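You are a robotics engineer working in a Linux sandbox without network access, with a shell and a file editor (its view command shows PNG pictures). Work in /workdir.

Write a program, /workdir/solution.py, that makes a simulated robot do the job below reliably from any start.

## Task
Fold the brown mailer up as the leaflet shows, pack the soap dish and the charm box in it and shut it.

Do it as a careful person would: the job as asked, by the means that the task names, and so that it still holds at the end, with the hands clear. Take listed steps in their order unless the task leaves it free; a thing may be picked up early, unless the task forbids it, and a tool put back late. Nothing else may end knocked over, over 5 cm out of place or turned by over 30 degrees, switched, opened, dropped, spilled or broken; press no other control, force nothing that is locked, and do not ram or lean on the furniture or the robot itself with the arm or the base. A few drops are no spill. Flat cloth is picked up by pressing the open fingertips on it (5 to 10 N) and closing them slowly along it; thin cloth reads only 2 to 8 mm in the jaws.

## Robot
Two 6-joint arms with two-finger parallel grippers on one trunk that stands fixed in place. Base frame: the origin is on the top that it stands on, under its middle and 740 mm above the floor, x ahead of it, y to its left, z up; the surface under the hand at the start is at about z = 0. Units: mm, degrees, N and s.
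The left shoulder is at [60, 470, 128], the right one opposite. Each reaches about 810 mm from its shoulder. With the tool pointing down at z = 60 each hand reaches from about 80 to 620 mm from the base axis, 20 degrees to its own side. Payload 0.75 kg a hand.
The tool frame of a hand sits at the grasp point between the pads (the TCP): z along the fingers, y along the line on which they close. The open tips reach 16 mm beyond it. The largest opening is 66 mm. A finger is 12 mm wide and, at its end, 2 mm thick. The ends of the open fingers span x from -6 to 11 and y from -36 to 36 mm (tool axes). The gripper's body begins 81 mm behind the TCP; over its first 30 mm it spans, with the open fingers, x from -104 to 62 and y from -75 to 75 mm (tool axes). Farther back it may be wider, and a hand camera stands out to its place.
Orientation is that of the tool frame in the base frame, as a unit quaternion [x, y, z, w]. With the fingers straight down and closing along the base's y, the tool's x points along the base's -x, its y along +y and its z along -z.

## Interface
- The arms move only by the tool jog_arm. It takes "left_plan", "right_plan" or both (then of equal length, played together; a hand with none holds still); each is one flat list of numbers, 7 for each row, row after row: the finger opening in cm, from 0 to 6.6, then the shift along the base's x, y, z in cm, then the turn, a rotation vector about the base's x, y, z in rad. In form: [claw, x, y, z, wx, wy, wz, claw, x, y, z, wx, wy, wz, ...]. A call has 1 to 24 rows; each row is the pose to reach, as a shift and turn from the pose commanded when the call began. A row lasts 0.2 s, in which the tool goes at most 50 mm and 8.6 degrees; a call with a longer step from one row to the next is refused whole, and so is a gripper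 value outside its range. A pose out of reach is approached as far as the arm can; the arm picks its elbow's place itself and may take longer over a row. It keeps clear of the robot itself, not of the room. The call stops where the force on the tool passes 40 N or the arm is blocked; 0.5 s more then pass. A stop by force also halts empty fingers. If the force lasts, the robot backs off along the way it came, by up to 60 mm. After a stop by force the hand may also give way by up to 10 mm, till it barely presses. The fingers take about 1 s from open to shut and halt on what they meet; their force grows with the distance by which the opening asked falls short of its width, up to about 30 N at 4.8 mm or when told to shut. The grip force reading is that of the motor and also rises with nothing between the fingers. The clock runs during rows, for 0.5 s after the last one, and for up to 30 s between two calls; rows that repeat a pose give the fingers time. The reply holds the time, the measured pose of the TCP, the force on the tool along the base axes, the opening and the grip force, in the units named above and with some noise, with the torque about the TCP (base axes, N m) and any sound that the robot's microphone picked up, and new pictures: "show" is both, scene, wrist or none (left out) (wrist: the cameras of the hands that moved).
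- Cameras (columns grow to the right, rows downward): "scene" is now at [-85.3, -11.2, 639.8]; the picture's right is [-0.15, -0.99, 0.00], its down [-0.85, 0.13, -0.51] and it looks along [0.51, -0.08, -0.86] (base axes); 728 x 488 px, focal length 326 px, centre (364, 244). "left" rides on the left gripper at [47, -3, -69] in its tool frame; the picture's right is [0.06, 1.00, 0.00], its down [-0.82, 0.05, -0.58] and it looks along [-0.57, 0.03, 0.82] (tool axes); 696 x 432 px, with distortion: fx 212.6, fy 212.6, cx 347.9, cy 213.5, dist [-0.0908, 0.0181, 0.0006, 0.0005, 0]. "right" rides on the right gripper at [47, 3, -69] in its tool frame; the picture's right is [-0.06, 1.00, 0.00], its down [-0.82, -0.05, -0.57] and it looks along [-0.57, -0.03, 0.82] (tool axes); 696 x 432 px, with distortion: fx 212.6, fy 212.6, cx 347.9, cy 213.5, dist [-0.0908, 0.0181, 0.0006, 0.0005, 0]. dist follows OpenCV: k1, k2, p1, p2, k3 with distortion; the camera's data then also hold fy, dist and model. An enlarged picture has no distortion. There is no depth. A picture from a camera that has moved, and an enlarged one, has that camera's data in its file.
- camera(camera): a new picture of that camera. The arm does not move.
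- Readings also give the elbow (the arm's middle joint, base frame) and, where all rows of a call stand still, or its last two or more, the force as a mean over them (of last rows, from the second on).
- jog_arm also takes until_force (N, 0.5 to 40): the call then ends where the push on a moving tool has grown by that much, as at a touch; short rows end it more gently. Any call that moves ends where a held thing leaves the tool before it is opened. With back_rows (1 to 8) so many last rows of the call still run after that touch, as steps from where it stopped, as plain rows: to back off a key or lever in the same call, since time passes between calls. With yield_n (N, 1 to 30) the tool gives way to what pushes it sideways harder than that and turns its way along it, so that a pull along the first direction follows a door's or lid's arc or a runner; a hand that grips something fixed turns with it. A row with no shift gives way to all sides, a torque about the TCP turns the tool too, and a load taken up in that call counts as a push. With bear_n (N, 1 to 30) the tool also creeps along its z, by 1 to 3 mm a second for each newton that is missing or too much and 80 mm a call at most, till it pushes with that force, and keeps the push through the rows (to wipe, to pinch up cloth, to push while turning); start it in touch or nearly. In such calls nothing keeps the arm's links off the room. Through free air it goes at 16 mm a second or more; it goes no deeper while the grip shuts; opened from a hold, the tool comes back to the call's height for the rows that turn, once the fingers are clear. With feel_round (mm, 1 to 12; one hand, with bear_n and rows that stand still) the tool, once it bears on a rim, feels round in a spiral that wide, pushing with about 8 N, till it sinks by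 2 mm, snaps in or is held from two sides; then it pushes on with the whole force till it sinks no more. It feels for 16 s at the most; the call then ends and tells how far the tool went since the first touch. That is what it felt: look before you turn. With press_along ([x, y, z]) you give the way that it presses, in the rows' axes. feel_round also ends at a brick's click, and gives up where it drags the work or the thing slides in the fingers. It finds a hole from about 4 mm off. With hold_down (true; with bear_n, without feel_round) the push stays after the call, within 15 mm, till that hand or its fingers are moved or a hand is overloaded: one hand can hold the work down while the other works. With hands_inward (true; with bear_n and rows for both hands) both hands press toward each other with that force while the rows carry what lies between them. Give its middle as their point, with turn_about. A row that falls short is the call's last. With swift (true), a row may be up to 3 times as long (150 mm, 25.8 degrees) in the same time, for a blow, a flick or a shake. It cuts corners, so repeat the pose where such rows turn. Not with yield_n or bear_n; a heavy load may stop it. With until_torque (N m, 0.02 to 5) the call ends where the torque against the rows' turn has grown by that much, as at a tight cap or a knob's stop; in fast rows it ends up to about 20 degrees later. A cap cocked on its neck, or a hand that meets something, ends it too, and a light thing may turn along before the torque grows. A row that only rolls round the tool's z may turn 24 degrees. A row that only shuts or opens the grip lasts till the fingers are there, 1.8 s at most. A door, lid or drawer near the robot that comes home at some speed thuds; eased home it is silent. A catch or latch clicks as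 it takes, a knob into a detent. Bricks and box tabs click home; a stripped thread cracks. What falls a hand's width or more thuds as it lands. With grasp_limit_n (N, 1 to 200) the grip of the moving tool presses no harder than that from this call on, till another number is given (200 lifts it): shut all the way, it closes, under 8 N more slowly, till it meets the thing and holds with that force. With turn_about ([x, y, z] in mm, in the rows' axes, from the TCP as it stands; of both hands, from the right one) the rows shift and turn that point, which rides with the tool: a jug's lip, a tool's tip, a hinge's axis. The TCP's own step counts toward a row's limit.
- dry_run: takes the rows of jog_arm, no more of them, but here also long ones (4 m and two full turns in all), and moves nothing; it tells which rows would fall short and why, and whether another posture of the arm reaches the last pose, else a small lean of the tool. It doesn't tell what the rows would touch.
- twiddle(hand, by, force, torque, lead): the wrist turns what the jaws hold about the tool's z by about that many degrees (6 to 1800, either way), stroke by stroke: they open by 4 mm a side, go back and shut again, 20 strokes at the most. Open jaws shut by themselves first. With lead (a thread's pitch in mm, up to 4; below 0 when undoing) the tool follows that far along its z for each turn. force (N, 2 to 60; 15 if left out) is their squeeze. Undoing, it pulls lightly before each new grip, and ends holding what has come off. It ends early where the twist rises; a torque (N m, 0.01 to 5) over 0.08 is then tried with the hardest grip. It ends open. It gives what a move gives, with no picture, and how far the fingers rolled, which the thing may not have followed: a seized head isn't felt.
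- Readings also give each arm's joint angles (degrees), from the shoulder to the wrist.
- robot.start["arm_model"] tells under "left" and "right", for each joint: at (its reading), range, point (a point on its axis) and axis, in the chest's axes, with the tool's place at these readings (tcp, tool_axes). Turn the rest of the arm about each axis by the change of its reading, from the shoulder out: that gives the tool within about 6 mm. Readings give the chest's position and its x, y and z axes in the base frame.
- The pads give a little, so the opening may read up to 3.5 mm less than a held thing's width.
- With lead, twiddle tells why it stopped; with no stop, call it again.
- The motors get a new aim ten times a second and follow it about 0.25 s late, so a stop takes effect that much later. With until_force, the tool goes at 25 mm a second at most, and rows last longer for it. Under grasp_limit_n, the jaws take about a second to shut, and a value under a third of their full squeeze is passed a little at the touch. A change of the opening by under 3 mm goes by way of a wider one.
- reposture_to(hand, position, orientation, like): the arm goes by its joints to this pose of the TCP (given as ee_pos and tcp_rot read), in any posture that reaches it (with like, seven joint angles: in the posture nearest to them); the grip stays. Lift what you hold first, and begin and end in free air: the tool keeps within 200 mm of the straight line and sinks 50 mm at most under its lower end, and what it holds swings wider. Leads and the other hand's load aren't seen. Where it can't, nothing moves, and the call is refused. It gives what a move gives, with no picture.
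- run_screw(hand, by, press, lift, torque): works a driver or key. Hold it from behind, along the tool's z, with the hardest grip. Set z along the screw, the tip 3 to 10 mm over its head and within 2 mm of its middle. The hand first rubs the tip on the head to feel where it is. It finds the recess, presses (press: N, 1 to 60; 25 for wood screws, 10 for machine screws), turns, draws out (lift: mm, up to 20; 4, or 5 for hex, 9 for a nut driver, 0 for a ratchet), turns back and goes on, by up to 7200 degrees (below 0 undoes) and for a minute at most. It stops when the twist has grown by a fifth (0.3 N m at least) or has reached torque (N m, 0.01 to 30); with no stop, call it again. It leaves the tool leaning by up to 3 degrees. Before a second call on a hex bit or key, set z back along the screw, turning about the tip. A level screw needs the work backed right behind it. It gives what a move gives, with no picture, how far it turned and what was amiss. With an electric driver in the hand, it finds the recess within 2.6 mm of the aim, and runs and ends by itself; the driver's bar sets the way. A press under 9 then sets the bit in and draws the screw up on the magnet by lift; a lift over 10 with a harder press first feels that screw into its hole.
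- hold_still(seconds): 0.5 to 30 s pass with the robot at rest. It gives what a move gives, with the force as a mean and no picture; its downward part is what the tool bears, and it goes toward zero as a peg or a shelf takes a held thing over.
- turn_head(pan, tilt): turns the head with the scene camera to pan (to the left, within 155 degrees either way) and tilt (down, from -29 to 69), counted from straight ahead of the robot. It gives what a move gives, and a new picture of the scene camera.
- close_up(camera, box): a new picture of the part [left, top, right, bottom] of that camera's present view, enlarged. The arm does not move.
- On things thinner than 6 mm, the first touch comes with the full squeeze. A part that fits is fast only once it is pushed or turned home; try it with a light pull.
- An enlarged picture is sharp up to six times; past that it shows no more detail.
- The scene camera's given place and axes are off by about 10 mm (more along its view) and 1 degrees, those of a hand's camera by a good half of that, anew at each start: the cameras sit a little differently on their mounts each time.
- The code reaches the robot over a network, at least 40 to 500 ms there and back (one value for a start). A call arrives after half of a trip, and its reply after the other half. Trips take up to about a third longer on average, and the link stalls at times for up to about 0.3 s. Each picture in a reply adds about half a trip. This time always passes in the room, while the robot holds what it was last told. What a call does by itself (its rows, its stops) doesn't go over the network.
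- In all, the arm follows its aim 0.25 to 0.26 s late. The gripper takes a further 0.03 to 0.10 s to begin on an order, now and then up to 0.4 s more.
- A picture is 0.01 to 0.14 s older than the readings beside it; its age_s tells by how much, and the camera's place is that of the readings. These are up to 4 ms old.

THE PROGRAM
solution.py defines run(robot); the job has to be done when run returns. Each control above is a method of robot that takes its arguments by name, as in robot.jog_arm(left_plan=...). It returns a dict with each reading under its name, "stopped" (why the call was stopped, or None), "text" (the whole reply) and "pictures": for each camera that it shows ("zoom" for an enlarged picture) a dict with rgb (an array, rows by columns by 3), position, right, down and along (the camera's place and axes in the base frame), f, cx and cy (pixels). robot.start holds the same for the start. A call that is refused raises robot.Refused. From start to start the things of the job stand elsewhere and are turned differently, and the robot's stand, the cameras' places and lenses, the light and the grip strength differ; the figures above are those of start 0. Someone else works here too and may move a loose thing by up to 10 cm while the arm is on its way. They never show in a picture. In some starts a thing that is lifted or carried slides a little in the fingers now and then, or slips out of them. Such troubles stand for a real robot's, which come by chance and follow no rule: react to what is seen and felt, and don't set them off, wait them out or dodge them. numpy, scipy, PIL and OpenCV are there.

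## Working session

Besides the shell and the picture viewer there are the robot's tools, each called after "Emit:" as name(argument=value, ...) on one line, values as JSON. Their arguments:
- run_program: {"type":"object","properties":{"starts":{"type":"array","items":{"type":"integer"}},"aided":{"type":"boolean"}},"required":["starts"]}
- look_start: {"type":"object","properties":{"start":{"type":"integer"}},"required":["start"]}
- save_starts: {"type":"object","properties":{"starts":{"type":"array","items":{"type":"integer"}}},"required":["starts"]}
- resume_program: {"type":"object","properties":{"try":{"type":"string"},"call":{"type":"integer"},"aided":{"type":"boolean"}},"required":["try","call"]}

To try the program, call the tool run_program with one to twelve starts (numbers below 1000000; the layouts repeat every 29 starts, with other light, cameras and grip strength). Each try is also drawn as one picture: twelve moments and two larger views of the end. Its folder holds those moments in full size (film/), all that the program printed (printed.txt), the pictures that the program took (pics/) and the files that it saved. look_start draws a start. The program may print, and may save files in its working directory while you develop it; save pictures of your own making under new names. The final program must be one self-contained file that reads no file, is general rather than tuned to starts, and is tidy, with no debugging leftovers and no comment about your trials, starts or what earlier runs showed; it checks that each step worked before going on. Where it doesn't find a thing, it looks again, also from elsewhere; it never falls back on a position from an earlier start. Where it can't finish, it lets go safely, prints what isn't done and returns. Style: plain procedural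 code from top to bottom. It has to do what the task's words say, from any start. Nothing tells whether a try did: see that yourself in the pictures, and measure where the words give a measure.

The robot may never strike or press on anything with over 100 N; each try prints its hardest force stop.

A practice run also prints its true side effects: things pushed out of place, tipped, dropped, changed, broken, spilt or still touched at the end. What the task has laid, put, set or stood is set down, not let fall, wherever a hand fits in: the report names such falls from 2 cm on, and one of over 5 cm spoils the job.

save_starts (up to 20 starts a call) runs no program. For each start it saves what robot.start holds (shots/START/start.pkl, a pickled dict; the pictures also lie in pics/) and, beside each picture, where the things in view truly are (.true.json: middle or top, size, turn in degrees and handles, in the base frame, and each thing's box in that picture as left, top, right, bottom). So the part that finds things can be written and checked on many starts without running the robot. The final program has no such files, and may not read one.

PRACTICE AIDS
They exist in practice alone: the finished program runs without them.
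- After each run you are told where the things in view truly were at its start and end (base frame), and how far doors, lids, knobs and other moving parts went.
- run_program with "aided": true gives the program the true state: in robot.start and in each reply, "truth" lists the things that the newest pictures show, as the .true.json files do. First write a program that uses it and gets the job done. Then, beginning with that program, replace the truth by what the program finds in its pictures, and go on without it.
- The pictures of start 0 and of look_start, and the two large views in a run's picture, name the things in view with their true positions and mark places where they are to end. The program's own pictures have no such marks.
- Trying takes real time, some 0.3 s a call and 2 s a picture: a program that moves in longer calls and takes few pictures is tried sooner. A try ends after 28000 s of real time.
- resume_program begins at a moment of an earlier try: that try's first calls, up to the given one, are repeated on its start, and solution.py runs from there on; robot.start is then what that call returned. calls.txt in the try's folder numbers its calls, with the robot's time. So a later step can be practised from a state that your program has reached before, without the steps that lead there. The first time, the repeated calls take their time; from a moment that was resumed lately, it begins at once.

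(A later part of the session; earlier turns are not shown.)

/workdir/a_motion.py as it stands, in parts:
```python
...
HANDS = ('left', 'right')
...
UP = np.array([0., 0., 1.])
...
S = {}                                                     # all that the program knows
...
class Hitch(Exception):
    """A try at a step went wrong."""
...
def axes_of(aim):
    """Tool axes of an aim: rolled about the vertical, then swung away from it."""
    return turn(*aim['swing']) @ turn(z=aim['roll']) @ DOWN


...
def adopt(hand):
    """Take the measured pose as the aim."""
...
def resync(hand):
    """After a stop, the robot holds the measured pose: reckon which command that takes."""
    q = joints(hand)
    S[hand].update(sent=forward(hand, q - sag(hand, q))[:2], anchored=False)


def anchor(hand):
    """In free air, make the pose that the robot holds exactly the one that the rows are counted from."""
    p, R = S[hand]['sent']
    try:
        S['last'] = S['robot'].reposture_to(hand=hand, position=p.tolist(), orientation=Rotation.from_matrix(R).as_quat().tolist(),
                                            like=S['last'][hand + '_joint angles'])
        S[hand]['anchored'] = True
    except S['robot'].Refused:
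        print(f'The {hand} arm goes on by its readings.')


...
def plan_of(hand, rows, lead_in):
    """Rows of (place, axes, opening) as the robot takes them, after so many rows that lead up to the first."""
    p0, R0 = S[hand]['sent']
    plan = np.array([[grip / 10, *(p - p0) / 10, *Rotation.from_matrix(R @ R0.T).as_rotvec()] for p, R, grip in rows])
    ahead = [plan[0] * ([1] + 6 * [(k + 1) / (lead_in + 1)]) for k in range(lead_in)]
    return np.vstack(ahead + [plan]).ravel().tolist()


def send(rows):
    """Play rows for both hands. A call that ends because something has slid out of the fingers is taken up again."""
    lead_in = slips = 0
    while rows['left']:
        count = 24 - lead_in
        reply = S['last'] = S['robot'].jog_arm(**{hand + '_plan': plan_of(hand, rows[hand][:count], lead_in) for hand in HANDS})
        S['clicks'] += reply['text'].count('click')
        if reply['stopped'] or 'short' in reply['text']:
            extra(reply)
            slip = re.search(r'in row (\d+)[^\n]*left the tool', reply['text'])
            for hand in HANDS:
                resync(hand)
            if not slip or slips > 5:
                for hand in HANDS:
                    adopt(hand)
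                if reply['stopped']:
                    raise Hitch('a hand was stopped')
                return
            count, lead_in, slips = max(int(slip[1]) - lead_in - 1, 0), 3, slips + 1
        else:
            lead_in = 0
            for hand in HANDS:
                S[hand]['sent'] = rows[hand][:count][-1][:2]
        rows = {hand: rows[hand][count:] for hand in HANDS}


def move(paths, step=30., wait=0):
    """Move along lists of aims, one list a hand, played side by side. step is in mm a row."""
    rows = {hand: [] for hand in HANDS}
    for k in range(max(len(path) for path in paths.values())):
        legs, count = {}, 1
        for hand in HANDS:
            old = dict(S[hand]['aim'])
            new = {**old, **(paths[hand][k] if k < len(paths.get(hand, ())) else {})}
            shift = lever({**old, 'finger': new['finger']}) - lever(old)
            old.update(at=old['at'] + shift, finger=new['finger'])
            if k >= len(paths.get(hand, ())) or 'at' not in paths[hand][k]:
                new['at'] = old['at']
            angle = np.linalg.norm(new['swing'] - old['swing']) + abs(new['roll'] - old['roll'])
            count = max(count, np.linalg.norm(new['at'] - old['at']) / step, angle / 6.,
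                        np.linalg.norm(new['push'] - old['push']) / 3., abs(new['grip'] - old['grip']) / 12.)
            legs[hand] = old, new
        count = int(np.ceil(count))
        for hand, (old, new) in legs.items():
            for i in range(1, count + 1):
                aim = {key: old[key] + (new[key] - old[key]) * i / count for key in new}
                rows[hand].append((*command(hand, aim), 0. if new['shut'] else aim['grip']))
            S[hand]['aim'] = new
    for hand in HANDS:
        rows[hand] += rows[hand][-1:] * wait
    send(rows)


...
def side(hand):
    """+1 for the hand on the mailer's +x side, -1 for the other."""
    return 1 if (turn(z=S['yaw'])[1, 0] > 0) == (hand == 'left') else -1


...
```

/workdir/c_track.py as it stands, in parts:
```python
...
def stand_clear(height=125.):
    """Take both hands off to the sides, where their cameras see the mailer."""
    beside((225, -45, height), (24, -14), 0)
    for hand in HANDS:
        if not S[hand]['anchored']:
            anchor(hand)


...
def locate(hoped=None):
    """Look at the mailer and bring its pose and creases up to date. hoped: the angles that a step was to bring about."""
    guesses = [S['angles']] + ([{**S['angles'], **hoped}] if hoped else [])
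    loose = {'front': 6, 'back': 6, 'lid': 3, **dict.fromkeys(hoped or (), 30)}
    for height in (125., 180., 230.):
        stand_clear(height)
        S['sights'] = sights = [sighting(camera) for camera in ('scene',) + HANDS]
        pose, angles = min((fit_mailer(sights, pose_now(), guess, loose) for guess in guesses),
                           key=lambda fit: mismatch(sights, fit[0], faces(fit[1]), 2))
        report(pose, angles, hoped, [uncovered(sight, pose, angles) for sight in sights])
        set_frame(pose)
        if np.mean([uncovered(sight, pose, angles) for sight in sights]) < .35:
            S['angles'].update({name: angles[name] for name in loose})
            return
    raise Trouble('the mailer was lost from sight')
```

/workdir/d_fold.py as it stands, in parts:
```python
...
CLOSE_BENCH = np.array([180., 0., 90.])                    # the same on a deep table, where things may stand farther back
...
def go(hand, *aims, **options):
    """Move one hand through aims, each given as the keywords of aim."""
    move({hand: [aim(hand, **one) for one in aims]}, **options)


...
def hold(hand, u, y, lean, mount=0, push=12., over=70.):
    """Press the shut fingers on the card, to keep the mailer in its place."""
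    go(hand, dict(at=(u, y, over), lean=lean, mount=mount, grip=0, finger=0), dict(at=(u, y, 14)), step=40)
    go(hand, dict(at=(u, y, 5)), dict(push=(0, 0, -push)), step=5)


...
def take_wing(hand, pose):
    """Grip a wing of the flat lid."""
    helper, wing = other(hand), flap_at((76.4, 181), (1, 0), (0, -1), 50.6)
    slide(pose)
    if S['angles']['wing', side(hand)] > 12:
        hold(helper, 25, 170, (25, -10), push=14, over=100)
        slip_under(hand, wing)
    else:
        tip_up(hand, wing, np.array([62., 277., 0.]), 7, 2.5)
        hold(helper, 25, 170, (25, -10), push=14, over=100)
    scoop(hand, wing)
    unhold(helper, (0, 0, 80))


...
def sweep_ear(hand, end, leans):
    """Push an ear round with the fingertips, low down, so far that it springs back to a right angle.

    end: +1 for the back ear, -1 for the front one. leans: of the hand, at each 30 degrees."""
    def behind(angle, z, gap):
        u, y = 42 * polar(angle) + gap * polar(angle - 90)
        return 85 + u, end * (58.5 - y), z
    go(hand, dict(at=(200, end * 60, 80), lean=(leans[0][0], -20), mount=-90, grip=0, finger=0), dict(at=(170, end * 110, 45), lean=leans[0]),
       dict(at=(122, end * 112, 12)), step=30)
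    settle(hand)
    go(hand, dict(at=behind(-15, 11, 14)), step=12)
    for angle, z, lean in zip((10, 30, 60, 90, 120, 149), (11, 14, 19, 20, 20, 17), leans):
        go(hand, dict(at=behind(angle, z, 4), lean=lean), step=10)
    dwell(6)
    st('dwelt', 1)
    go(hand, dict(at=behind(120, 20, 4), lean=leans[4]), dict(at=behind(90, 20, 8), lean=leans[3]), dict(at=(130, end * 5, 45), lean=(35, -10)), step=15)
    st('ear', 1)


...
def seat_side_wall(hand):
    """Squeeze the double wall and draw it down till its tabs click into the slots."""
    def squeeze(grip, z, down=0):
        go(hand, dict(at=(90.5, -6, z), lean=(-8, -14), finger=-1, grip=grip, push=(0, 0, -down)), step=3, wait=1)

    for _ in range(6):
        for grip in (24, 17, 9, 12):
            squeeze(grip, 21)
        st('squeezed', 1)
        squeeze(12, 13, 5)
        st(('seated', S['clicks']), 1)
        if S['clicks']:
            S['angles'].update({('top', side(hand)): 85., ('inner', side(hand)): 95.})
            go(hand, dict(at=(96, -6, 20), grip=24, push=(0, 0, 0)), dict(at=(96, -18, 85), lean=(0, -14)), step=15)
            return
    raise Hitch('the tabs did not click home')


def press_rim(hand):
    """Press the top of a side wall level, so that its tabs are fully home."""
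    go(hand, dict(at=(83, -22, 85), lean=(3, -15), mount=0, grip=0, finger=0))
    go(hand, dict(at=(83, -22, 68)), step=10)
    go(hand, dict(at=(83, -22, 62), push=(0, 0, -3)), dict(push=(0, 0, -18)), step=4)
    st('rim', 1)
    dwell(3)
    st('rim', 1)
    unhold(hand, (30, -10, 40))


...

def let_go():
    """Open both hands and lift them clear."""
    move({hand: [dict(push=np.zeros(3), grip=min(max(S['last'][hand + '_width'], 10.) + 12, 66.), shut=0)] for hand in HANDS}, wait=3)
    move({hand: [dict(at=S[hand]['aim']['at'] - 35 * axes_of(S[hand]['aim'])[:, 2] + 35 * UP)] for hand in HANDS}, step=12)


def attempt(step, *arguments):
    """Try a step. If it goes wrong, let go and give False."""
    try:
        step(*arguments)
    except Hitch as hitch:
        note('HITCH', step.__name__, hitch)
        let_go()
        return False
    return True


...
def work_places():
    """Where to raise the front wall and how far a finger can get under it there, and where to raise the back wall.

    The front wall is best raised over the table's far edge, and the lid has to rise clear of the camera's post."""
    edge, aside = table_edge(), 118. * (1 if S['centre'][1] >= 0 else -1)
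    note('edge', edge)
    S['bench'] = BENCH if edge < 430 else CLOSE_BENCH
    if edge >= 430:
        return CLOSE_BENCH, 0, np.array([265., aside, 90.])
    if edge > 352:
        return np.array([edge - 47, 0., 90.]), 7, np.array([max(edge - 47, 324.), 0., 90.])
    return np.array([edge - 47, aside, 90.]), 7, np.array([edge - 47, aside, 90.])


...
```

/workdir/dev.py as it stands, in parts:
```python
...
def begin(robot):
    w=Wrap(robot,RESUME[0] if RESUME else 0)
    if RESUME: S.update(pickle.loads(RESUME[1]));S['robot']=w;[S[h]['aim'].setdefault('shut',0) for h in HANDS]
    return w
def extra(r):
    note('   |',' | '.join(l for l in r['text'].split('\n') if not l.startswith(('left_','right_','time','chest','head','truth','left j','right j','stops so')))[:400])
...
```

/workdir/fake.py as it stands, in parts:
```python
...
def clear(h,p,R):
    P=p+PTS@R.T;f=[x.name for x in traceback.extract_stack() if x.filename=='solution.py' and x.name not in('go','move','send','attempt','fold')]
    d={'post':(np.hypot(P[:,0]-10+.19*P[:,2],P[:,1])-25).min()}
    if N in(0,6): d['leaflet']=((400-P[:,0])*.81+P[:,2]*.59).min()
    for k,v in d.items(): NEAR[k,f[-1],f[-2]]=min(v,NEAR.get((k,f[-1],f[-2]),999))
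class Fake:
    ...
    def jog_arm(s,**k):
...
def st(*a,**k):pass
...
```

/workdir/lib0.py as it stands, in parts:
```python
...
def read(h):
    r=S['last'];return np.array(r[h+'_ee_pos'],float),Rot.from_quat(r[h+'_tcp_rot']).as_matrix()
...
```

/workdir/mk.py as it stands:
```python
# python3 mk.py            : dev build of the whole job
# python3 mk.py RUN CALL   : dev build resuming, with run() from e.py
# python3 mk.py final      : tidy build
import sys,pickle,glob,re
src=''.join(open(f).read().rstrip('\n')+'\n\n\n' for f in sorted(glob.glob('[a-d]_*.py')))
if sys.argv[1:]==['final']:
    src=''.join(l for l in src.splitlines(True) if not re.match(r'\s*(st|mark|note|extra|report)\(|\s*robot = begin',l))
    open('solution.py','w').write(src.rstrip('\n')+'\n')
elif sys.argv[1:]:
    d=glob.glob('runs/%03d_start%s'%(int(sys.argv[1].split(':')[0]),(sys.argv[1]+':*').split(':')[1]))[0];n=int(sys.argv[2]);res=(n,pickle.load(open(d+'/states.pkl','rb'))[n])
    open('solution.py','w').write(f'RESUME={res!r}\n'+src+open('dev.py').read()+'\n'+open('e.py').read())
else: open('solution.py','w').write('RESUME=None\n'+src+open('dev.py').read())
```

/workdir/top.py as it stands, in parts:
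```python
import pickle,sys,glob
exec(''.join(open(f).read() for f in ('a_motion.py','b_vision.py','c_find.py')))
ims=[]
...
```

```bash
cd /workdir && mkdir -p old/c13 && cp [a-d]_*.py dev.py old/c13/ && python3 - <<'EOF'
import re
s=open('a_motion.py').read()
a=s.index('def send(rows):');b=s.index('def move(paths')
s=s[:a]+'''def send(rows):
    """Play rows for both hands. The rest is taken up again after a slip, or after a row that falls a little short."""
    lead_in = slips = 0
    while rows['left']:
        count = 24 - lead_in
        plans = {hand + '_plan': plan_of(hand, rows[hand][:count], lead_in) for hand in HANDS}
        reply = S['last'] = S['robot'].jog_arm(**plans)
        S['clicks'] += reply['text'].count('click')
        for hand, row, mm, degrees in re.findall(SHORTFALL, reply['text']):
            extra(reply)
            count = min(count, max(int(row) - lead_in, 1))
            S[hand]['adrift'] += 1 + float(mm) + float(degrees)
        if reply['stopped'] or max(S[hand]['adrift'] for hand in HANDS) > 18:
            extra(reply)
            slip = re.search(r'in row (\\d+).*left the tool', reply['text'])
            for hand in HANDS:
                resync(hand)
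            if not slip or slips > 5:
                for hand in HANDS:
                    adopt(hand)
                raise Hitch('a hand was stopped')
            count, lead_in, slips = max(int(slip[1]) - lead_in - 1, 0), 3, slips + 1
        else:
            lead_in = 0
            for hand in HANDS:
                S[hand]['sent'] = rows[hand][:count][-1][:2]
        rows = {hand: rows[hand][count:] for hand in HANDS}


'''+s[b:]
s=s.replace("[:2], anchored=False)","[:2], adrift=1.)").replace("S[hand]['anchored'] = True","S[hand]['adrift'] = 0.")
s=s.replace("S = {}     ","SHORTFALL = r'(left|right) hand out of reach.*?row (\\d+):.*?short by ([\\d.]+) mm and ([\\d.]+)'\nS = {}     ")
open('a_motion.py','w').write(s)
s=open('c_track.py').read()
s=s.replace("if not S[hand]['anchored']:","if S[hand]['adrift']:")
open('c_track.py','w').write(s)
s=open('dev.py').read()
s=s.replace("[S[h]['aim'].setdefault('shut',0) for h in HANDS]","[S[h].setdefault('adrift',0.) for h in HANDS]")
open('dev.py','w').write(s)
EOF
grep -h "short" runs/0[6-9]*/log.txt | sed -E 's/[0-9]+(\.[0-9])?/N/g' | cut -c1-260 | sort | uniq -c | sort -rn | head; for d in runs/089* runs/099*; do echo $d $(grep -c "seated" $d/log.txt) $(grep -c "short" $d/log.txt); done; grep -n -B3 -A2 "short" runs/0[89]*/log.txt | grep -v "left hand out" | cut -c1-200 | tail -40
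```

```text
      7    | right hand out of reach, approached as far as the arm can: row N (row N: joint N at its end (N is at the shoulder); short by N mm and N degrees)
      6    | right hand out of reach, approached as far as the arm can: row N (row N: the arm can't take that pose from this posture; short by N mm and N degrees)
      6    | left hand out of reach, approached as far as the arm can: row N (row N: the arm would meet the robot's body; short by N mm and N degrees)
      5    | left hand out of reach, approached as far as the arm can: row N (row N: the arm is stretched; short by N mm and N degrees)
      3    | right hand out of reach, approached as far as the arm can: row N (row N: the arm is stretched; short by N mm and N degrees)
      2    | right hand out of reach, approached as far as the arm can: row N (row N: the arm would meet the robot's body; short by N mm and N degrees)
      1    | right hand out of reach, approached as far as the arm can: row N (row N: joint N at its end (N is at the shoulder); short by N mm and N degrees) | the right forearm leant on something, up to N N
runs/089_start30 2 0
runs/089_start32 4 0
runs/089_start39 2 0
runs/089_start41 3 0
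runs/089_start43 3 0
runs/089_start44 4 0
runs/089_start45 3 0
runs/089_start46 4 0
runs/089_start53 2 0
runs/089_start55 3 1
runs/099_start29 2 1
runs/099_start35 3 0
runs/099_start39 6 0
runs/099_start58 9 4
runs/099_start6 2 0
runs/099_start64 11 0
runs/088_start50/log.txt-106-   down [0. 0. 0.]
runs/088_start50/log.txt-107-   width 55.1
--
runs/089_start55/log.txt-105-   loc [228.9   0.5  90.3] [-0.3  1.2 -0.1] [12 17 13] front=92 back=86 | lbe=90 lfe=90 liw=99 llwg=2 low=90 lwt=80 rbe=90 rfe=90 riw=98 row=90 rwt=81 [(226, 3, 2, 90.0, 0
runs/089_start55/log.txt-106-MARK 316 packed t 555.9 06:37:46
runs/089_start55/log.txt-107-   seen charm box [ 136.5 -303.1  129. ] [ 137.4 -304.5  128.7]
runs/089_start55/log.txt:108:   | right hand out of reach, approached as far as the arm can: row 4 (row 4: the arm would meet the robot's body; short by 5.0 mm and 0.0 degrees)
runs/089_start55/log.txt-109-   down [0. 0. 0.]
runs/089_start55/log.txt-110-   width 47.9
--
runs/097_start29/log.txt-3-MARK 159 held t 212.2 08:13:25
runs/097_start29/log.txt-4-variant 7 80 ((0, 6, 12), (18,), (25,), (32,)) 7 [ 37.  -85.4   0.7] [-2. -3.  3.]
--
runs/099_start29/log.txt-55-  171 tipped l[ 40.1 -48.4  73.4] F[-4 -1 -1]w2 fw=88 lfe=-12 rfe=-12 [(254, -111, 35, 89.0, 8)]
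runs/099_start29/log.txt-56-  176 under l[ 40.5 -48.2  74.4] F[-3 -2  0]w2 r[121.5 181.3   3.4] F[2 0 0]w60 Z=15 fw=88 lfe=-12 rfe=-12 [(254, -111, 36, 89.0, 8)]
runs/099_start29/log.txt-57-  179 set down l[ 36.4 -58.   87.4] F[ 0  0 -2]w30 r[115.3 180.5   3.4] F[2 0 0]w60 Z=11 fw=88 lfe=-12 llwg=2 rfe=-12 [(256, -110, 4, 88.0, 2)]
runs/099_start29/log.txt-59-  182 scooped l[ 29.  174.8   6.2] F[-2  0 11]w0 r[ 90.2 181.4  20.5] F[1 0 0]w31 Z=2 [(256, -108, 2, 88.0, 0)]
runs/099_start29/log.txt-60-  183 grip l[ 29.  174.8   6.2] F[-1  0 12]w0 r[ 89.9 182.6  21.2] F[0 0 0]w0 Z=2 [(256, -108, 2, 88.0, 0)]
--
runs/099_start58/log.txt-28-  117 down l[127.7  -6.1   2.8] F[ 3  1 12]w0 r[128.8  -7.4   2.6] F[4 2 8]w0  [(174, 1, 2, 99.0, 0)]
runs/099_start58/log.txt-29-  118 slid l[129. -10.   3.] F[0 2 3]w0 r[128.6  -4.3   2.6] F[-2 -2  2]w0  [(176, 1, 2, 92.0, 0)]
runs/099_start58/log.txt-30-   loc [180.    0.   91.2] [-0.   0.   1.2] [19  3  2] front=-4 back=-2 |  [(176, 1, 2, 92.0, 0)]
runs/099_start58/log.txt-32-   | stopped in row 7 (left hand): the force on the tool passed its limit at 45 N (the readings are from after the stop); the commanded pose is now the measured one
runs/099_start58/log.txt-33-HITCH raise_front_wall a hand was stopped
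runs/099_start58/log.txt-34-   loc [179.    0.3  91.2] [-1.   0.3  0.1] [19  3  2] front=-4 back=-2 |  [(175, 1, 2, 92.0, 0)]
runs/099_start58/log.txt-35-MARK 134 raise the front wall t 178.9 08:22:33
runs/099_start58/log.txt-37-  141 edge l[-43.   15.3   7. ] F[ 0  4 36]w0 r[  47.5 -117.1   -0.2] F[ -2 -12   1]w52 Z=2 [(176, 1, 2, 92.0, 0)]
runs/099_start58/log.txt-38-  142 (0, 6, 12) l[-43.   15.3   7. ] F[ 1  5 36]w0 r[  47.5 -116.7    9.4] F[ -3 -12  -1]w52 Z=2 fw=9 [(176, 1, 2, 92.0, 0)]
--
runs/099_start58/log.txt-159-   loc [ 399.2 -214.3  110.3] [123.  -80.1  -0.8] [59 69  9] front=85 back=84 outer-1=93 | Z=296 bw=91 fw=91 liw=112 low=90 lwt=68 l=7 rfe=90 riw=95 row=90 rwt=85 tf=2 [(3
runs/099_start58/log.txt-160-   WARN right ['limit'] [  3.  36.  40.  21. 125.  -7.] at [195.4 -23.9 217.5]
runs/099_start58/log.txt-161-   WARN right ['limit', 'jump'] [  1.  50.  11.  25. 139.  -2.] at [225. -45. 230.]
runs/099_start58/log.txt:162:   | right hand out of reach, approached as far as the arm can: row 4 (row 4: joint 5 at its end (1 is at the shoulder); short by 24.0 mm and 0.0 degrees) | the right fore
runs/099_start58/log.txt-163-   loc [ 528.3 -316.3  132.3] [ 129.1 -102.1   22. ] [64 74 12] front=90 back=83 outer-1=134 | Z=324 bw=91 fw=91 liw=112 llwg=-2 low=90 lwt=68 l=4 rbe=90 rfe=90 riw=95 row
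runs/099_start58/log.txt-164-  475 trouble r[ 33.1  79.4 218.6] F[-2 -1 -2]w10 Z=324 bw=91 fw=91 liw=112 llwg=-2 low=90 lwt=68 l=4 rbe=90 rfe=90 riw=95 row=90 rwt=85 [(471, -306, 225, 100.0, 19)]
runs/099_start58/log.txt-165-   WARN right ['limit'] [  2.  38.  33.  22. 129.  -5.] at [ 35.2  79.  229.5]
runs/099_start58/log.txt-166-   WARN right ['limit'] [  2.  47.  11.  27. 141.   3.] at [ 43.2  77.9 262.5]
runs/099_start58/log.txt-167-   WARN right ['limit'] [  1.  46.  11.  27. 142.   3.] at [ 45.9  77.6 273.6]
runs/099_start58/log.txt:168:   | right hand out of reach, approached as far as the arm can: row 1 (row 1: joint 5 at its end (1 is at the shoulder); short by 7.0 mm and 0.0 degrees)
runs/099_start58/log.txt-169-  478 end r[ 32.8  80.5 221.4] F[-2  2 -2]w22 bw=90 fw=91 lbe=87 liw=66 llwg=-2 low=51 lwt=51 rfe=90 riw=95 row=90 rwt=85 [(450, -344, 72, 139.0, 82)]
```

```bash
cd /workdir && python3 - <<'EOF'
s=open('d_fold.py').read()
old=s[s.index("    for _ in range(6):\n        for grip in (24, 17, 9, 12):"):s.index("def press_rim")]
new='''    squeeze(24, 21)
    for z, tight in (21, 6), (17, 4), (21, 3), (17, 3), (14, 3), (17, 3):
        for grip in 17, tight, 12:
            squeeze(grip, z)
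        st('squeezed', 1)
        squeeze(12, z - 8, 5)
        st(('seated', S['clicks']), 1)
        if S['clicks']:
            S['angles'].update({('top', side(hand)): 85., ('inner', side(hand)): 95.})
            go(hand, dict(at=(96, -6, 20), grip=24, push=(0, 0, 0)), dict(at=(96, -18, 85), lean=(0, -14)), step=15)
            return
    go(hand, dict(at=(112, -6, 25), grip=66, push=(0, 0, 0)), dict(at=(135, -12, 78)), dict(at=(150, -16, 120)), step=12)
    raise Hitch('the tabs did not click home')


'''
s=s.replace(old,new)
s=s.replace("hold(helper, 25, 170, (25, -10)","hold(helper, 25, 162, (25, -10)")
s=s.replace("return CLOSE_BENCH, 0, np.array([265., aside, 90.])","return np.array([198., 0., 90.]), 0, np.array([282., aside, 90.])")
s=s.replace("7, np.array([edge - 47, aside, 90.])\n","7, np.array([edge - 38, aside, 90.])\n")
old=s[s.index("def let_go():"):s.index("def attempt(")]
new='''def let_go():
    """Open both hands and lift them clear."""
    with suppress(Hitch):
        move({hand: [dict(push=np.zeros(3), grip=np.clip(S['last'][hand + '_width'] + 12, 22, 66), shut=0)] for hand in HANDS}, wait=3)
    with suppress(Hitch):
        move({hand: [dict(at=S[hand]['aim']['at'] - 35 * axes_of(S[hand]['aim'])[:, 2] + 35 * UP)] for hand in HANDS}, step=12)


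'''
s=s.replace(old,new)
open('d_fold.py','w').write(s)
s=open('a_motion.py').read()
s=s.replace("import re\n","import re\nfrom contextlib import suppress\n",1)
open('a_motion.py','w').write(s)
s=open('c_track.py').read()
s=s.replace("        stand_clear(height)\n        S['sights']","        if not attempt(stand_clear, height):\n            continue\n        S['sights']")
open('c_track.py','w').write(s)
EOF
python3 mk.py && for l in 6 0 7 16; do python3 fake.py $l | tail -4 | cut -c1-1200 | grep -v "^mark"; done
```

```text
   WARN left ['limit'] [ -83.    3.  157. -165.   32.   80.] at [122. 112.  12.]
time 815.1999999999965
{('post', 'f', 'stroke'): 22, ('leaflet', 'f', 'hold'): 31, ('leaflet', 'f', 'unhold'): 33, ('post', 'f', 'press_crease'): 34, ('leaflet', 'f', 'press_crease'): 23, ('leaflet', 'f', 'raise_back_wall'): 31, ('leaflet', 'f', 'sweep_ear'): 14, ('post', 'f', 'square_walls'): 35}
   WARN left ['limit'] [ -83.    3.  157. -165.   32.   80.] at [122. 112.  12.]
time 777.7999999999968
{('leaflet', 'f', 'hover'): 25, ('post', 'f', 'stroke'): 19, ('leaflet', 'f', 'hold'): 31, ('leaflet', 'f', 'unhold'): 33, ('post', 'f', 'press_crease'): 34, ('leaflet', 'f', 'press_crease'): 23, ('leaflet', 'f', 'raise_back_wall'): 31, ('leaflet', 'f', 'sweep_ear'): 14, ('post', 'f', 'square_walls'): 35, ('leaflet', 'f', 'pick'): -3, ('leaflet', 'f', 'put_in'): 22}
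time 731.999999999998
{('post', 'f', 'hold'): 40, ('post', 'f', 'close_on_card'): 40, ('post', 'f', 'scoop'): 40}
time 684.1999999999985
{}
```

```bash
cd /workdir && python3 - <<'EOF'
s=open('d_fold.py').read()
s=s.replace("dict(at=(170, end * 110, 45), lean=leans[0]),\n       dict(at=(122, end * 112, 12)), step=30)","dict(at=(170, 7 + end * 103, 45), lean=leans[0]),\n       dict(at=(122, 7 + end * 103, 12)), step=30)")
open('d_fold.py','w').write(s)
EOF
python3 mk.py && for l in 6 16; do python3 fake.py $l | tail -4 | cut -c1-1200 | grep -v "^mark"; done
```

```text
time 814.3999999999965
{('post', 'f', 'stroke'): 22, ('leaflet', 'f', 'hold'): 31, ('leaflet', 'f', 'unhold'): 33, ('post', 'f', 'press_crease'): 34, ('leaflet', 'f', 'press_crease'): 23, ('leaflet', 'f', 'raise_back_wall'): 31, ('leaflet', 'f', 'sweep_ear'): 26, ('post', 'f', 'square_walls'): 35}
time 683.3999999999985
{}
```

Emit:
run_program(starts=[58,64,39,36,31,33,34,37,38,42], aided=true)

```text
start 58: the program ran to its end; ended at 926 s after 530 calls; force stops 0; side effects: none; picture: runs/101_start58/film.png
truly, at the start (base frame, mm): brown mailer middle [99.0, -143.0, 2.0], turned -97.0 degrees; soap dish middle [309.0, -415.0, 9.0], turned 176.0 degrees; brown mailer inside top [103.0, -143.0, 3.0], turned -97.0 degrees; charm box middle [183.0, 131.0, 9.0], turned -167.0 degrees; brown mailer left lid wing middle [281.0, -65.0, 2.0], turned to 0.0 degrees (shut 90.0, open 0.0); brown mailer left back ear middle [196.0, -44.0, 2.0], turned to 0.0 degrees (shut 90.0, open 0.0); brown mailer lid middle [268.0, -163.0, 2.0], turned to -0.0 degrees (shut 90.0, open 0.0); brown mailer left wall top middle [117.0, 7.0, 2.0], turned to 0.0 degrees (shut 90.0, open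 0.0); brown mailer left inner wall middle [121.0, 39.0, 2.0], turned to 0.0 degrees (shut 90.0, open 0.0); brown mailer left outer wall middle [113.0, -26.0, 2.0], turned to -0.0 degrees (shut 90.0, open 0.0); brown mailer tuck flap middle [348.0, -173.0, 2.0], turned to -0.0 degrees (shut 90.0, open 0.0); brown mailer back wall middle [184.0, -153.0, 2.0], turned to -0.0 degrees (shut 90.0, open 0.0); leaflet middle [504.0, -132.0, 133.0], turned -94.0 degrees; brown mailer left front ear middle [28.0, -23.0, 2.0], turned to -0.0 degrees (shut 90.0, open 0.0); brown mailer right lid wing middle [257.0, -261.0, 2.0], turned to 0.0 degrees (shut 90.0, open 0.0); brown mailer right back ear middle [170.0, -262.0, 2.0], turned to 0.0 degrees (shut 90.0, open 0.0)
truly, at the end (base frame, mm): brown mailer left wall top middle [153.0, -89.0, 61.0], turned to 85.6 degrees (shut 90.0, open 0.0); brown mailer right wall top middle [140.0, 81.0, 61.0], turned to 85.5 degrees (shut 90.0, open 0.0); brown mailer left outer wall middle [153.0, -93.0, 31.0], turned to 89.5 degrees (shut 90.0, open 0.0); brown mailer left inner wall middle [152.0, -86.0, 32.0], turned to 93.7 degrees (shut 90.0, open 0.0); brown mailer right outer wall middle [139.0, 84.0, 31.0], turned to 89.5 degrees (shut 90.0, open 0.0); brown mailer left lid wing middle [151.0, -77.0, 37.0], turned to 101.3 degrees (shut 90.0, open 0.0); brown mailer right inner wall middle [140.0, 77.0, 32.0], turned to 93.8 degrees (shut 90.0, open 0.0); brown mailer right lid wing middle [140.0, 71.0, 37.0], turned to 94.6 degrees (shut 90.0, open 0.0); brown mailer lid middle [146.0, -4.0, 58.0], turned to 91.1 degrees (shut 90.0, open 0.0); brown mailer front wall middle [203.0, 0.0, 31.0], turned to 89.1 degrees (shut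 90.0, open 0.0); brown mailer tuck flap middle [200.0, 0.0, 30.0], turned to 88.5 degrees (shut 90.0, open 0.0); brown mailer back wall middle [90.0, -9.0, 31.0], turned to 91.3 degrees (shut 90.0, open 0.0); leaflet middle [504.0, -132.0, 133.0], turned -94.0 degrees; pen pot middle [560.0, 250.0, 49.0], turned -90.0 degrees; marbled canister middle [565.0, 380.0, 55.0], turned -98.0 degrees; tape dispenser middle [535.0, -470.0, 36.0], turned -102.0 degrees
truly, parts that move: brown mailer left lid wing turns from 90 (shut) to 0 (open) degrees: 0 at the start, -28 to 170.9 on the way, 101.3 at the end; brown mailer left back ear turns from 90 (shut) to 0 (open) degrees: 0 at the start, -25.8 to 148.9 on the way, 89.5 at the end; brown mailer lid turns from 90 (shut) to 0 (open) degrees: -0 at the start, -3.7 to 91.1 on the way, 91.1 at the end; brown mailer left wall top turns from 90 (shut) to 0 (open) degrees: 0 at the start, 0 to 98.2 on the way, 85.6 at the end; brown mailer left inner wall turns from 90 (shut) to 0 (open) degrees: 0 at the start, 0 to 109.8 on the way, 93.7 at the end; brown mailer left outer wall turns from 90 (shut) to 0 (open) degrees: -0 at the start, -0 to 90.4 on the way, 89.5 at the end; brown mailer tuck flap turns from 90 (shut) to 0 (open) degrees: -0 at the start, -0.1 to 115.9 on the way, 88.5 at the end; brown mailer back wall turns from 90 (shut) to 0 (open) degrees: -0 at the start, -0.1 to 147.1 on the way, 91.3 at the end
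The mailer is folded, packed and shut.

start 64: the program ran to its end; ended at 987 s after 570 calls; force stops 0; side effects: none; picture: runs/101_start64/film.png
truly, at the start (base frame, mm): brown mailer middle [167.0, 60.0, 2.0], turned -51.0 degrees; soap dish middle [65.0, -316.0, 9.0], turned 140.0 degrees; brown mailer inside top [170.0, 62.0, 3.0], turned -51.0 degrees; charm box middle [143.0, 325.0, 9.0], turned 36.0 degrees; brown mailer right inner wall middle [281.0, -83.0, 2.0], turned to 0.0 degrees (shut 90.0, open 0.0); leaflet middle [510.0, 13.0, 133.0], turned -93.0 degrees; brown mailer right wall top middle [261.0, -58.0, 2.0], turned to 0.0 degrees (shut 90.0, open 0.0); brown mailer right back ear middle [301.0, 27.0, 2.0], turned to 0.0 degrees (shut 90.0, open 0.0); brown mailer right outer wall middle [241.0, -32.0, 2.0], turned to -0.0 degrees (shut 90.0, open 0.0); brown mailer right lid wing middle [362.0, 90.0, 2.0], turned to 0.0 degrees (shut 90.0, open 0.0); brown mailer right front ear middle [169.0, -79.0, 2.0], turned to -0.0 degrees (shut 90.0, open 0.0); brown mailer tuck flap middle [362.0, 217.0, 2.0], turned to -0.0 degrees (shut 90.0, open 0.0); brown mailer back wall middle [234.0, 114.0, 2.0], turned to -0.0 degrees (shut 90.0, open 0.0); pen pot middle [560.0, 350.0, 49.0], turned -90.0 degrees; brown mailer left lid wing middle [238.0, 244.0, 2.0], turned to 0.0 degrees (shut 90.0, open 0.0); brown mailer lid middle [299.0, 167.0, 2.0], turned to -0.0 degrees (shut 90.0, open 0.0)
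truly, at the end (base frame, mm): brown mailer middle [172.0, 3.0, 2.0], turned 90.0 degrees; brown mailer left wall top middle [173.0, -82.0, 61.0], turned to 81.0 degrees (shut 90.0, open 0.0); brown mailer right wall top middle [172.0, 88.0, 61.0], turned to 84.9 degrees (shut 90.0, open 0.0); brown mailer left outer wall middle [173.0, -85.0, 31.0], turned to 89.6 degrees (shut 90.0, open 0.0); brown mailer left inner wall middle [173.0, -78.0, 33.0], turned to 98.2 degrees (shut 90.0, open 0.0); brown mailer left lid wing middle [172.0, -73.0, 37.0], turned to 92.0 degrees (shut 90.0, open 0.0); brown mailer right outer wall middle [172.0, 92.0, 31.0], turned to 89.5 degrees (shut 90.0, open 0.0); brown mailer right inner wall middle [172.0, 84.0, 32.0], turned to 94.3 degrees (shut 90.0, open 0.0); brown mailer right lid wing middle [172.0, 76.0, 37.0], turned to 100.2 degrees (shut 90.0, open 0.0); brown mailer lid middle [172.0, 3.0, 58.0], turned to 91.1 degrees (shut 90.0, open 0.0); brown mailer front wall middle [229.0, 3.0, 31.0], turned to 89.1 degrees (shut 90.0, open 0.0); brown mailer tuck flap middle [226.0, 3.0, 30.0], turned to 88.5 degrees (shut 90.0, open 0.0); brown mailer back wall middle [117.0, 3.0, 31.0], turned to 91.3 degrees (shut 90.0, open 0.0); tape dispenser middle [535.0, -370.0, 36.0], turned -102.0 degrees; leaflet middle [510.0, 13.0, 133.0], turned -93.0 degrees; pen pot middle [560.0, 350.0, 49.0], turned -90.0 degrees
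truly, parts that move: brown mailer right inner wall turns from 90 (shut) to 0 (open) degrees: 0 at the start, 0 to 110.5 on the way, 94.3 at the end; brown mailer right wall top turns from 90 (shut) to 0 (open) degrees: 0 at the start, 0 to 98.1 on the way, 84.9 at the end; brown mailer right back ear turns from 90 (shut) to 0 (open) degrees: 0 at the start, -23.5 to 146.8 on the way, 89.5 at the end; brown mailer right outer wall turns from 90 (shut) to 0 (open) degrees: -0 at the start, -0 to 90.4 on the way, 89.5 at the end; brown mailer right lid wing turns from 90 (shut) to 0 (open) degrees: 0 at the start, -27.6 to 170.1 on the way, 100.2 at the end; brown mailer right front ear turns from 90 (shut) to 0 (open) degrees: -0 at the start, -28.6 to 153.1 on the way, 89.5 at the end; brown mailer tuck flap turns from 90 (shut) to 0 (open) degrees: -0 at the start, -0.7 to 115.9 on the way, 88.5 at the end; brown mailer back wall turns from 90 (shut) to 0 (open) degrees: -0 at the start, -0.1 to 146.4 on the way, 91.3 at the end
The mailer is folded, packed and shut.

start 39: the program ran to its end; ended at 805 s after 456 calls; force stops 0; side effects: none; picture: runs/101_start39/film.png
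truly, at the start (base frame, mm): brown mailer middle [189.0, -24.0, 2.0], turned 78.0 degrees; soap dish middle [64.0, 221.0, 9.0], turned -65.0 degrees; brown mailer inside top [185.0, -24.0, 3.0], turned 78.0 degrees; charm box middle [141.0, -287.0, 9.0], turned -162.0 degrees; brown mailer right front ear middle [294.0, 66.0, 2.0], turned to -0.0 degrees (shut 90.0, open 0.0); brown mailer right wall top middle [219.0, 123.0, 2.0], turned to 0.0 degrees (shut 90.0, open 0.0); brown mailer right inner wall middle [226.0, 155.0, 2.0], turned to 0.0 degrees (shut 90.0, open 0.0); brown mailer right outer wall middle [212.0, 91.0, 2.0], turned to -0.0 degrees (shut 90.0, open 0.0); brown mailer front wall middle [273.0, -42.0, 2.0], turned to 0.0 degrees (shut 90.0, open 0.0); brown mailer left front ear middle [250.0, -149.0, 2.0], turned to -0.0 degrees (shut 90.0, open 0.0); brown mailer right back ear middle [128.0, 100.0, 2.0], turned to 0.0 degrees (shut 90.0, open 0.0); brown mailer left wall top middle [159.0, -172.0, 2.0], turned to 0.0 degrees (shut 90.0, open 0.0); brown mailer left inner wall middle [152.0, -204.0, 2.0], turned to 0.0 degrees (shut 90.0, open 0.0); brown mailer left outer wall middle [165.0, -140.0, 2.0], turned to -0.0 degrees (shut 90.0, open 0.0); brown mailer back wall middle [104.0, -7.0, 2.0], turned to -0.0 degrees (shut 90.0, open 0.0); brown mailer left back ear middle [84.0, -115.0, 2.0], turned to 0.0 degrees (shut 90.0, open 0.0)
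truly, at the end (base frame, mm): brown mailer middle [242.0, -6.0, 2.0], turned 90.0 degrees; soap dish middle [239.0, -40.0, 12.0], turned 2.0 degrees; brown mailer inside top [238.0, -6.0, 3.0], turned 90.0 degrees; charm box middle [238.0, 29.0, 12.0], turned 178.0 degrees; brown mailer tuck flap middle [294.0, -7.0, 49.0], turned to 95.4 degrees (shut 90.0, open 0.0); brown mailer lid middle [239.0, -6.0, 68.0], turned to 83.2 degrees (shut 90.0, open 0.0); brown mailer front wall middle [298.0, -7.0, 31.0], turned to 90.7 degrees (shut 90.0, open 0.0); brown mailer left wall top middle [241.0, -91.0, 61.0], turned to 84.9 degrees (shut 90.0, open 0.0); brown mailer left lid wing middle [242.0, -77.0, 48.0], turned to 107.9 degrees (shut 90.0, open 0.0); brown mailer left front ear middle [273.0, -92.0, 29.0], turned to 89.5 degrees (shut 90.0, open 0.0); brown mailer left inner wall middle [241.0, -88.0, 32.0], turned to 94.4 degrees (shut 90.0, open 0.0); brown mailer left outer wall middle [241.0, -95.0, 31.0], turned to 89.5 degrees (shut 90.0, open 0.0); brown mailer right lid wing middle [243.0, 67.0, 47.0], turned to 100.2 degrees (shut 90.0, open 0.0); brown mailer right wall top middle [242.0, 79.0, 61.0], turned to 85.1 degrees (shut 90.0, open 0.0); brown mailer left back ear middle [209.0, -91.0, 30.0], turned to 89.5 degrees (shut 90.0, open 0.0); brown mailer back wall middle [185.0, -6.0, 31.0], turned to 89.1 degrees (shut 90.0, open 0.0)
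truly, parts that move: brown mailer right front ear turns from 90 (shut) to 0 (open) degrees: -0 at the start, -33.2 to 150.7 on the way, 89.5 at the end; brown mailer right wall top turns from 90 (shut) to 0 (open) degrees: 0 at the start, 0 to 98.1 on the way, 85.1 at the end; brown mailer right inner wall turns from 90 (shut) to 0 (open) degrees: 0 at the start, 0 to 110.9 on the way, 94.2 at the end; brown mailer right outer wall turns from 90 (shut) to 0 (open) degrees: -0 at the start, -0 to 90.5 on the way, 90.4 at the end; brown mailer front wall turns from 90 (shut) to 0 (open) degrees: 0 at the start, 0 to 149.9 on the way, 90.7 at the end; brown mailer left front ear turns from 90 (shut) to 0 (open) degrees: -0 at the start, -33.2 to 152.1 on the way, 89.5 at the end; brown mailer right back ear turns from 90 (shut) to 0 (open) degrees: 0 at the start, -22.8 to 147.5 on the way, 89.9 at the end; brown mailer left wall top turns from 90 (shut) to 0 (open) degrees: 0 at the start, 0 to 91.5 on the way, 84.9 at the end
The job is not done: the lid would not go down.

start 36: the program ran to its end; ended at 755 s after 442 calls; force stops 0; side effects: none; picture: runs/101_start36/film.png
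truly, at the start (base frame, mm): brown mailer middle [118.0, -41.0, 2.0], turned 92.0 degrees; soap dish middle [221.0, 286.0, 9.0], turned -80.0 degrees; brown mailer inside top [114.0, -41.0, 3.0], turned 92.0 degrees; charm box middle [30.0, -337.0, 9.0], turned -8.0 degrees; brown mailer front wall middle [204.0, -39.0, 2.0], turned to 0.0 degrees (shut 90.0, open 0.0); brown mailer right front ear middle [199.0, 71.0, 2.0], turned to -0.0 degrees (shut 90.0, open 0.0); brown mailer right outer wall middle [115.0, 77.0, 2.0], turned to -0.0 degrees (shut 90.0, open 0.0); brown mailer left front ear middle [206.0, -149.0, 2.0], turned to -0.0 degrees (shut 90.0, open 0.0); brown mailer right wall top middle [114.0, 109.0, 2.0], turned to 0.0 degrees (shut 90.0, open 0.0); brown mailer right inner wall middle [113.0, 142.0, 2.0], turned to 0.0 degrees (shut 90.0, open 0.0); brown mailer left outer wall middle [122.0, -159.0, 2.0], turned to -0.0 degrees (shut 90.0, open 0.0); brown mailer right back ear middle [30.0, 66.0, 2.0], turned to 0.0 degrees (shut 90.0, open 0.0); brown mailer back wall middle [32.0, -44.0, 2.0], turned to -0.0 degrees (shut 90.0, open 0.0); brown mailer left wall top middle [123.0, -192.0, 2.0], turned to 0.0 degrees (shut 90.0, open 0.0); brown mailer left inner wall middle [124.0, -224.0, 2.0], turned to 0.0 degrees (shut 90.0, open 0.0); brown mailer left back ear middle [37.0, -154.0, 2.0], turned to 0.0 degrees (shut 90.0, open 0.0)
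truly, at the end (base frame, mm): brown mailer middle [221.0, 3.0, 2.0], turned 90.0 degrees; soap dish middle [216.0, -30.0, 12.0], turned 2.0 degrees; brown mailer inside top [217.0, 3.0, 3.0], turned 90.0 degrees; charm box middle [30.0, -337.0, 9.0], turned -8.0 degrees; brown mailer left lid wing middle [166.0, -96.0, 116.0], turned to -1.6 degrees (shut 90.0, open 0.0); brown mailer right lid wing middle [168.0, 101.0, 116.0], turned to 1.0 degrees (shut 90.0, open 0.0); brown mailer left wall top middle [221.0, -83.0, 61.0], turned to 85.4 degrees (shut 90.0, open 0.0); brown mailer right wall top middle [222.0, 88.0, 61.0], turned to 85.6 degrees (shut 90.0, open 0.0); brown mailer left front ear middle [253.0, -83.0, 30.0], turned to 89.5 degrees (shut 90.0, open 0.0); brown mailer right front ear middle [253.0, 88.0, 30.0], turned to 89.5 degrees (shut 90.0, open 0.0); brown mailer left outer wall middle [221.0, -86.0, 31.0], turned to 89.5 degrees (shut 90.0, open 0.0); brown mailer right outer wall middle [222.0, 91.0, 31.0], turned to 89.5 degrees (shut 90.0, open 0.0); brown mailer left inner wall middle [221.0, -79.0, 32.0], turned to 93.9 degrees (shut 90.0, open 0.0); brown mailer right inner wall middle [222.0, 84.0, 32.0], turned to 93.6 degrees (shut 90.0, open 0.0); brown mailer left back ear middle [190.0, -82.0, 29.0], turned to 89.5 degrees (shut 90.0, open 0.0); brown mailer right back ear middle [191.0, 88.0, 29.0], turned to 89.5 degrees (shut 90.0, open 0.0)
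truly, parts that move: brown mailer front wall turns from 90 (shut) to 0 (open) degrees: 0 at the start, 0 to 149.3 on the way, 89.8 at the end; brown mailer right front ear turns from 90 (shut) to 0 (open) degrees: -0 at the start, -30.6 to 152.6 on the way, 89.5 at the end; brown mailer right outer wall turns from 90 (shut) to 0 (open) degrees: -0 at the start, -0 to 90.4 on the way, 89.5 at the end; brown mailer left front ear turns from 90 (shut) to 0 (open) degrees: -0 at the start, -30.6 to 150.6 on the way, 89.5 at the end; brown mailer right wall top turns from 90 (shut) to 0 (open) degrees: 0 at the start, 0 to 98.3 on the way, 85.6 at the end; brown mailer right inner wall turns from 90 (shut) to 0 (open) degrees: 0 at the start, 0 to 109.5 on the way, 93.6 at the end; brown mailer left outer wall turns from 90 (shut) to 0 (open) degrees: -0 at the start, -0 to 90.4 on the way, 89.5 at the end; brown mailer right back ear turns from 90 (shut) to 0 (open) degrees: 0 at the start, -28.5 to 147.6 on the way, 89.5 at the end
The job is not done: the charm box could not be put into the mailer.

start 31: the program ran to its end; ended at 928 s after 436 calls; force stops 0; side effects: none; picture: runs/101_start31/film.png
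truly, at the start (base frame, mm): brown mailer middle [176.0, -4.0, 2.0], turned 75.0 degrees; soap dish middle [63.0, 269.0, 9.0], turned -146.0 degrees; brown mailer inside top [173.0, -3.0, 3.0], turned 75.0 degrees; charm box middle [185.0, -298.0, 9.0], turned 166.0 degrees; brown mailer right front ear middle [287.0, 80.0, 2.0], turned to -0.0 degrees (shut 90.0, open 0.0); brown mailer right wall top middle [216.0, 141.0, 2.0], turned to 0.0 degrees (shut 90.0, open 0.0); brown mailer right inner wall middle [224.0, 173.0, 2.0], turned to 0.0 degrees (shut 90.0, open 0.0); brown mailer right outer wall middle [207.0, 110.0, 2.0], turned to -0.0 degrees (shut 90.0, open 0.0); brown mailer left front ear middle [230.0, -132.0, 2.0], turned to -0.0 degrees (shut 90.0, open 0.0); brown mailer front wall middle [259.0, -27.0, 2.0], turned to 0.0 degrees (shut 90.0, open 0.0); brown mailer right back ear middle [123.0, 124.0, 2.0], turned to 0.0 degrees (shut 90.0, open 0.0); brown mailer left wall top middle [137.0, -150.0, 2.0], turned to 0.0 degrees (shut 90.0, open 0.0); brown mailer left outer wall middle [146.0, -118.0, 2.0], turned to -0.0 degrees (shut 90.0, open 0.0); brown mailer left inner wall middle [129.0, -181.0, 2.0], turned to 0.0 degrees (shut 90.0, open 0.0); brown mailer back wall middle [93.0, 18.0, 2.0], turned to -0.0 degrees (shut 90.0, open 0.0); brown mailer right lid wing middle [37.0, 135.0, 2.0], turned to 0.0 degrees (shut 90.0, open 0.0)
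truly, at the end (base frame, mm): brown mailer middle [228.0, 0.0, 2.0], turned 91.0 degrees; brown mailer left wall top middle [230.0, -86.0, 61.0], turned to 84.8 degrees (shut 90.0, open 0.0); brown mailer right wall top middle [226.0, 85.0, 61.0], turned to 84.6 degrees (shut 90.0, open 0.0); brown mailer left outer wall middle [230.0, -89.0, 31.0], turned to 89.5 degrees (shut 90.0, open 0.0); brown mailer right outer wall middle [226.0, 88.0, 31.0], turned to 89.5 degrees (shut 90.0, open 0.0); brown mailer left inner wall middle [230.0, -82.0, 32.0], turned to 94.5 degrees (shut 90.0, open 0.0); brown mailer right inner wall middle [226.0, 81.0, 32.0], turned to 94.7 degrees (shut 90.0, open 0.0); brown mailer left lid wing middle [227.0, -75.0, 37.0], turned to 97.3 degrees (shut 90.0, open 0.0); brown mailer right lid wing middle [223.0, 73.0, 37.0], turned to 98.7 degrees (shut 90.0, open 0.0); brown mailer lid middle [225.0, -1.0, 58.0], turned to 93.4 degrees (shut 90.0, open 0.0); brown mailer front wall middle [285.0, 1.0, 31.0], turned to 89.2 degrees (shut 90.0, open 0.0); brown mailer tuck flap middle [280.0, 1.0, 30.0], turned to 85.9 degrees (shut 90.0, open 0.0); brown mailer back wall middle [171.0, -2.0, 31.0], turned to 89.0 degrees (shut 90.0, open 0.0)
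truly, parts that move: brown mailer right front ear turns from 90 (shut) to 0 (open) degrees: -0 at the start, -36.7 to 152.4 on the way, 89.5 at the end; brown mailer right wall top turns from 90 (shut) to 0 (open) degrees: 0 at the start, 0 to 97.5 on the way, 84.6 at the end; brown mailer right inner wall turns from 90 (shut) to 0 (open) degrees: 0 at the start, 0 to 110.8 on the way, 94.7 at the end; brown mailer right outer wall turns from 90 (shut) to 0 (open) degrees: -0 at the start, -0 to 90.5 on the way, 89.5 at the end; brown mailer left front ear turns from 90 (shut) to 0 (open) degrees: -0 at the start, -36.7 to 149.6 on the way, 89.5 at the end; brown mailer front wall turns from 90 (shut) to 0 (open) degrees: 0 at the start, 0 to 150.7 on the way, 89.2 at the end; brown mailer right back ear turns from 90 (shut) to 0 (open) degrees: 0 at the start, -19.5 to 144.1 on the way, 89.5 at the end; brown mailer left wall top turns from 90 (shut) to 0 (open) degrees: 0 at the start, 0 to 91.6 on the way, 84.8 at the end
The mailer is folded, packed and shut.

start 33: the program ran to its end; ended at 859 s after 451 calls; force stops 0; side effects: none; picture: runs/101_start33/film.png
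truly, at the start (base frame, mm): brown mailer middle [204.0, -6.0, 2.0], turned 113.0 degrees; soap dish middle [174.0, 316.0, 9.0], turned -58.0 degrees; brown mailer inside top [200.0, -7.0, 3.0], turned 113.0 degrees; charm box middle [228.0, -292.0, 9.0], turned -89.0 degrees; brown mailer left inner wall middle [275.0, -174.0, 2.0], turned to 0.0 degrees (shut 90.0, open 0.0); brown mailer left wall top middle [262.0, -145.0, 2.0], turned to 0.0 degrees (shut 90.0, open 0.0); brown mailer right front ear middle [239.0, 128.0, 2.0], turned to -0.0 degrees (shut 90.0, open 0.0); brown mailer left outer wall middle [250.0, -114.0, 2.0], turned to -0.0 degrees (shut 90.0, open 0.0); brown mailer left front ear middle [325.0, -74.0, 2.0], turned to -0.0 degrees (shut 90.0, open 0.0); brown mailer front wall middle [283.0, 28.0, 2.0], turned to 0.0 degrees (shut 90.0, open 0.0); brown mailer left back ear middle [168.0, -140.0, 2.0], turned to 0.0 degrees (shut 90.0, open 0.0); brown mailer right outer wall middle [158.0, 103.0, 2.0], turned to -0.0 degrees (shut 90.0, open 0.0); brown mailer right wall top middle [145.0, 133.0, 2.0], turned to 0.0 degrees (shut 90.0, open 0.0); brown mailer right inner wall middle [133.0, 163.0, 2.0], turned to 0.0 degrees (shut 90.0, open 0.0); brown mailer back wall middle [125.0, -39.0, 2.0], turned to -0.0 degrees (shut 90.0, open 0.0); brown mailer left lid wing middle [84.0, -163.0, 2.0], turned to 0.0 degrees (shut 90.0, open 0.0)
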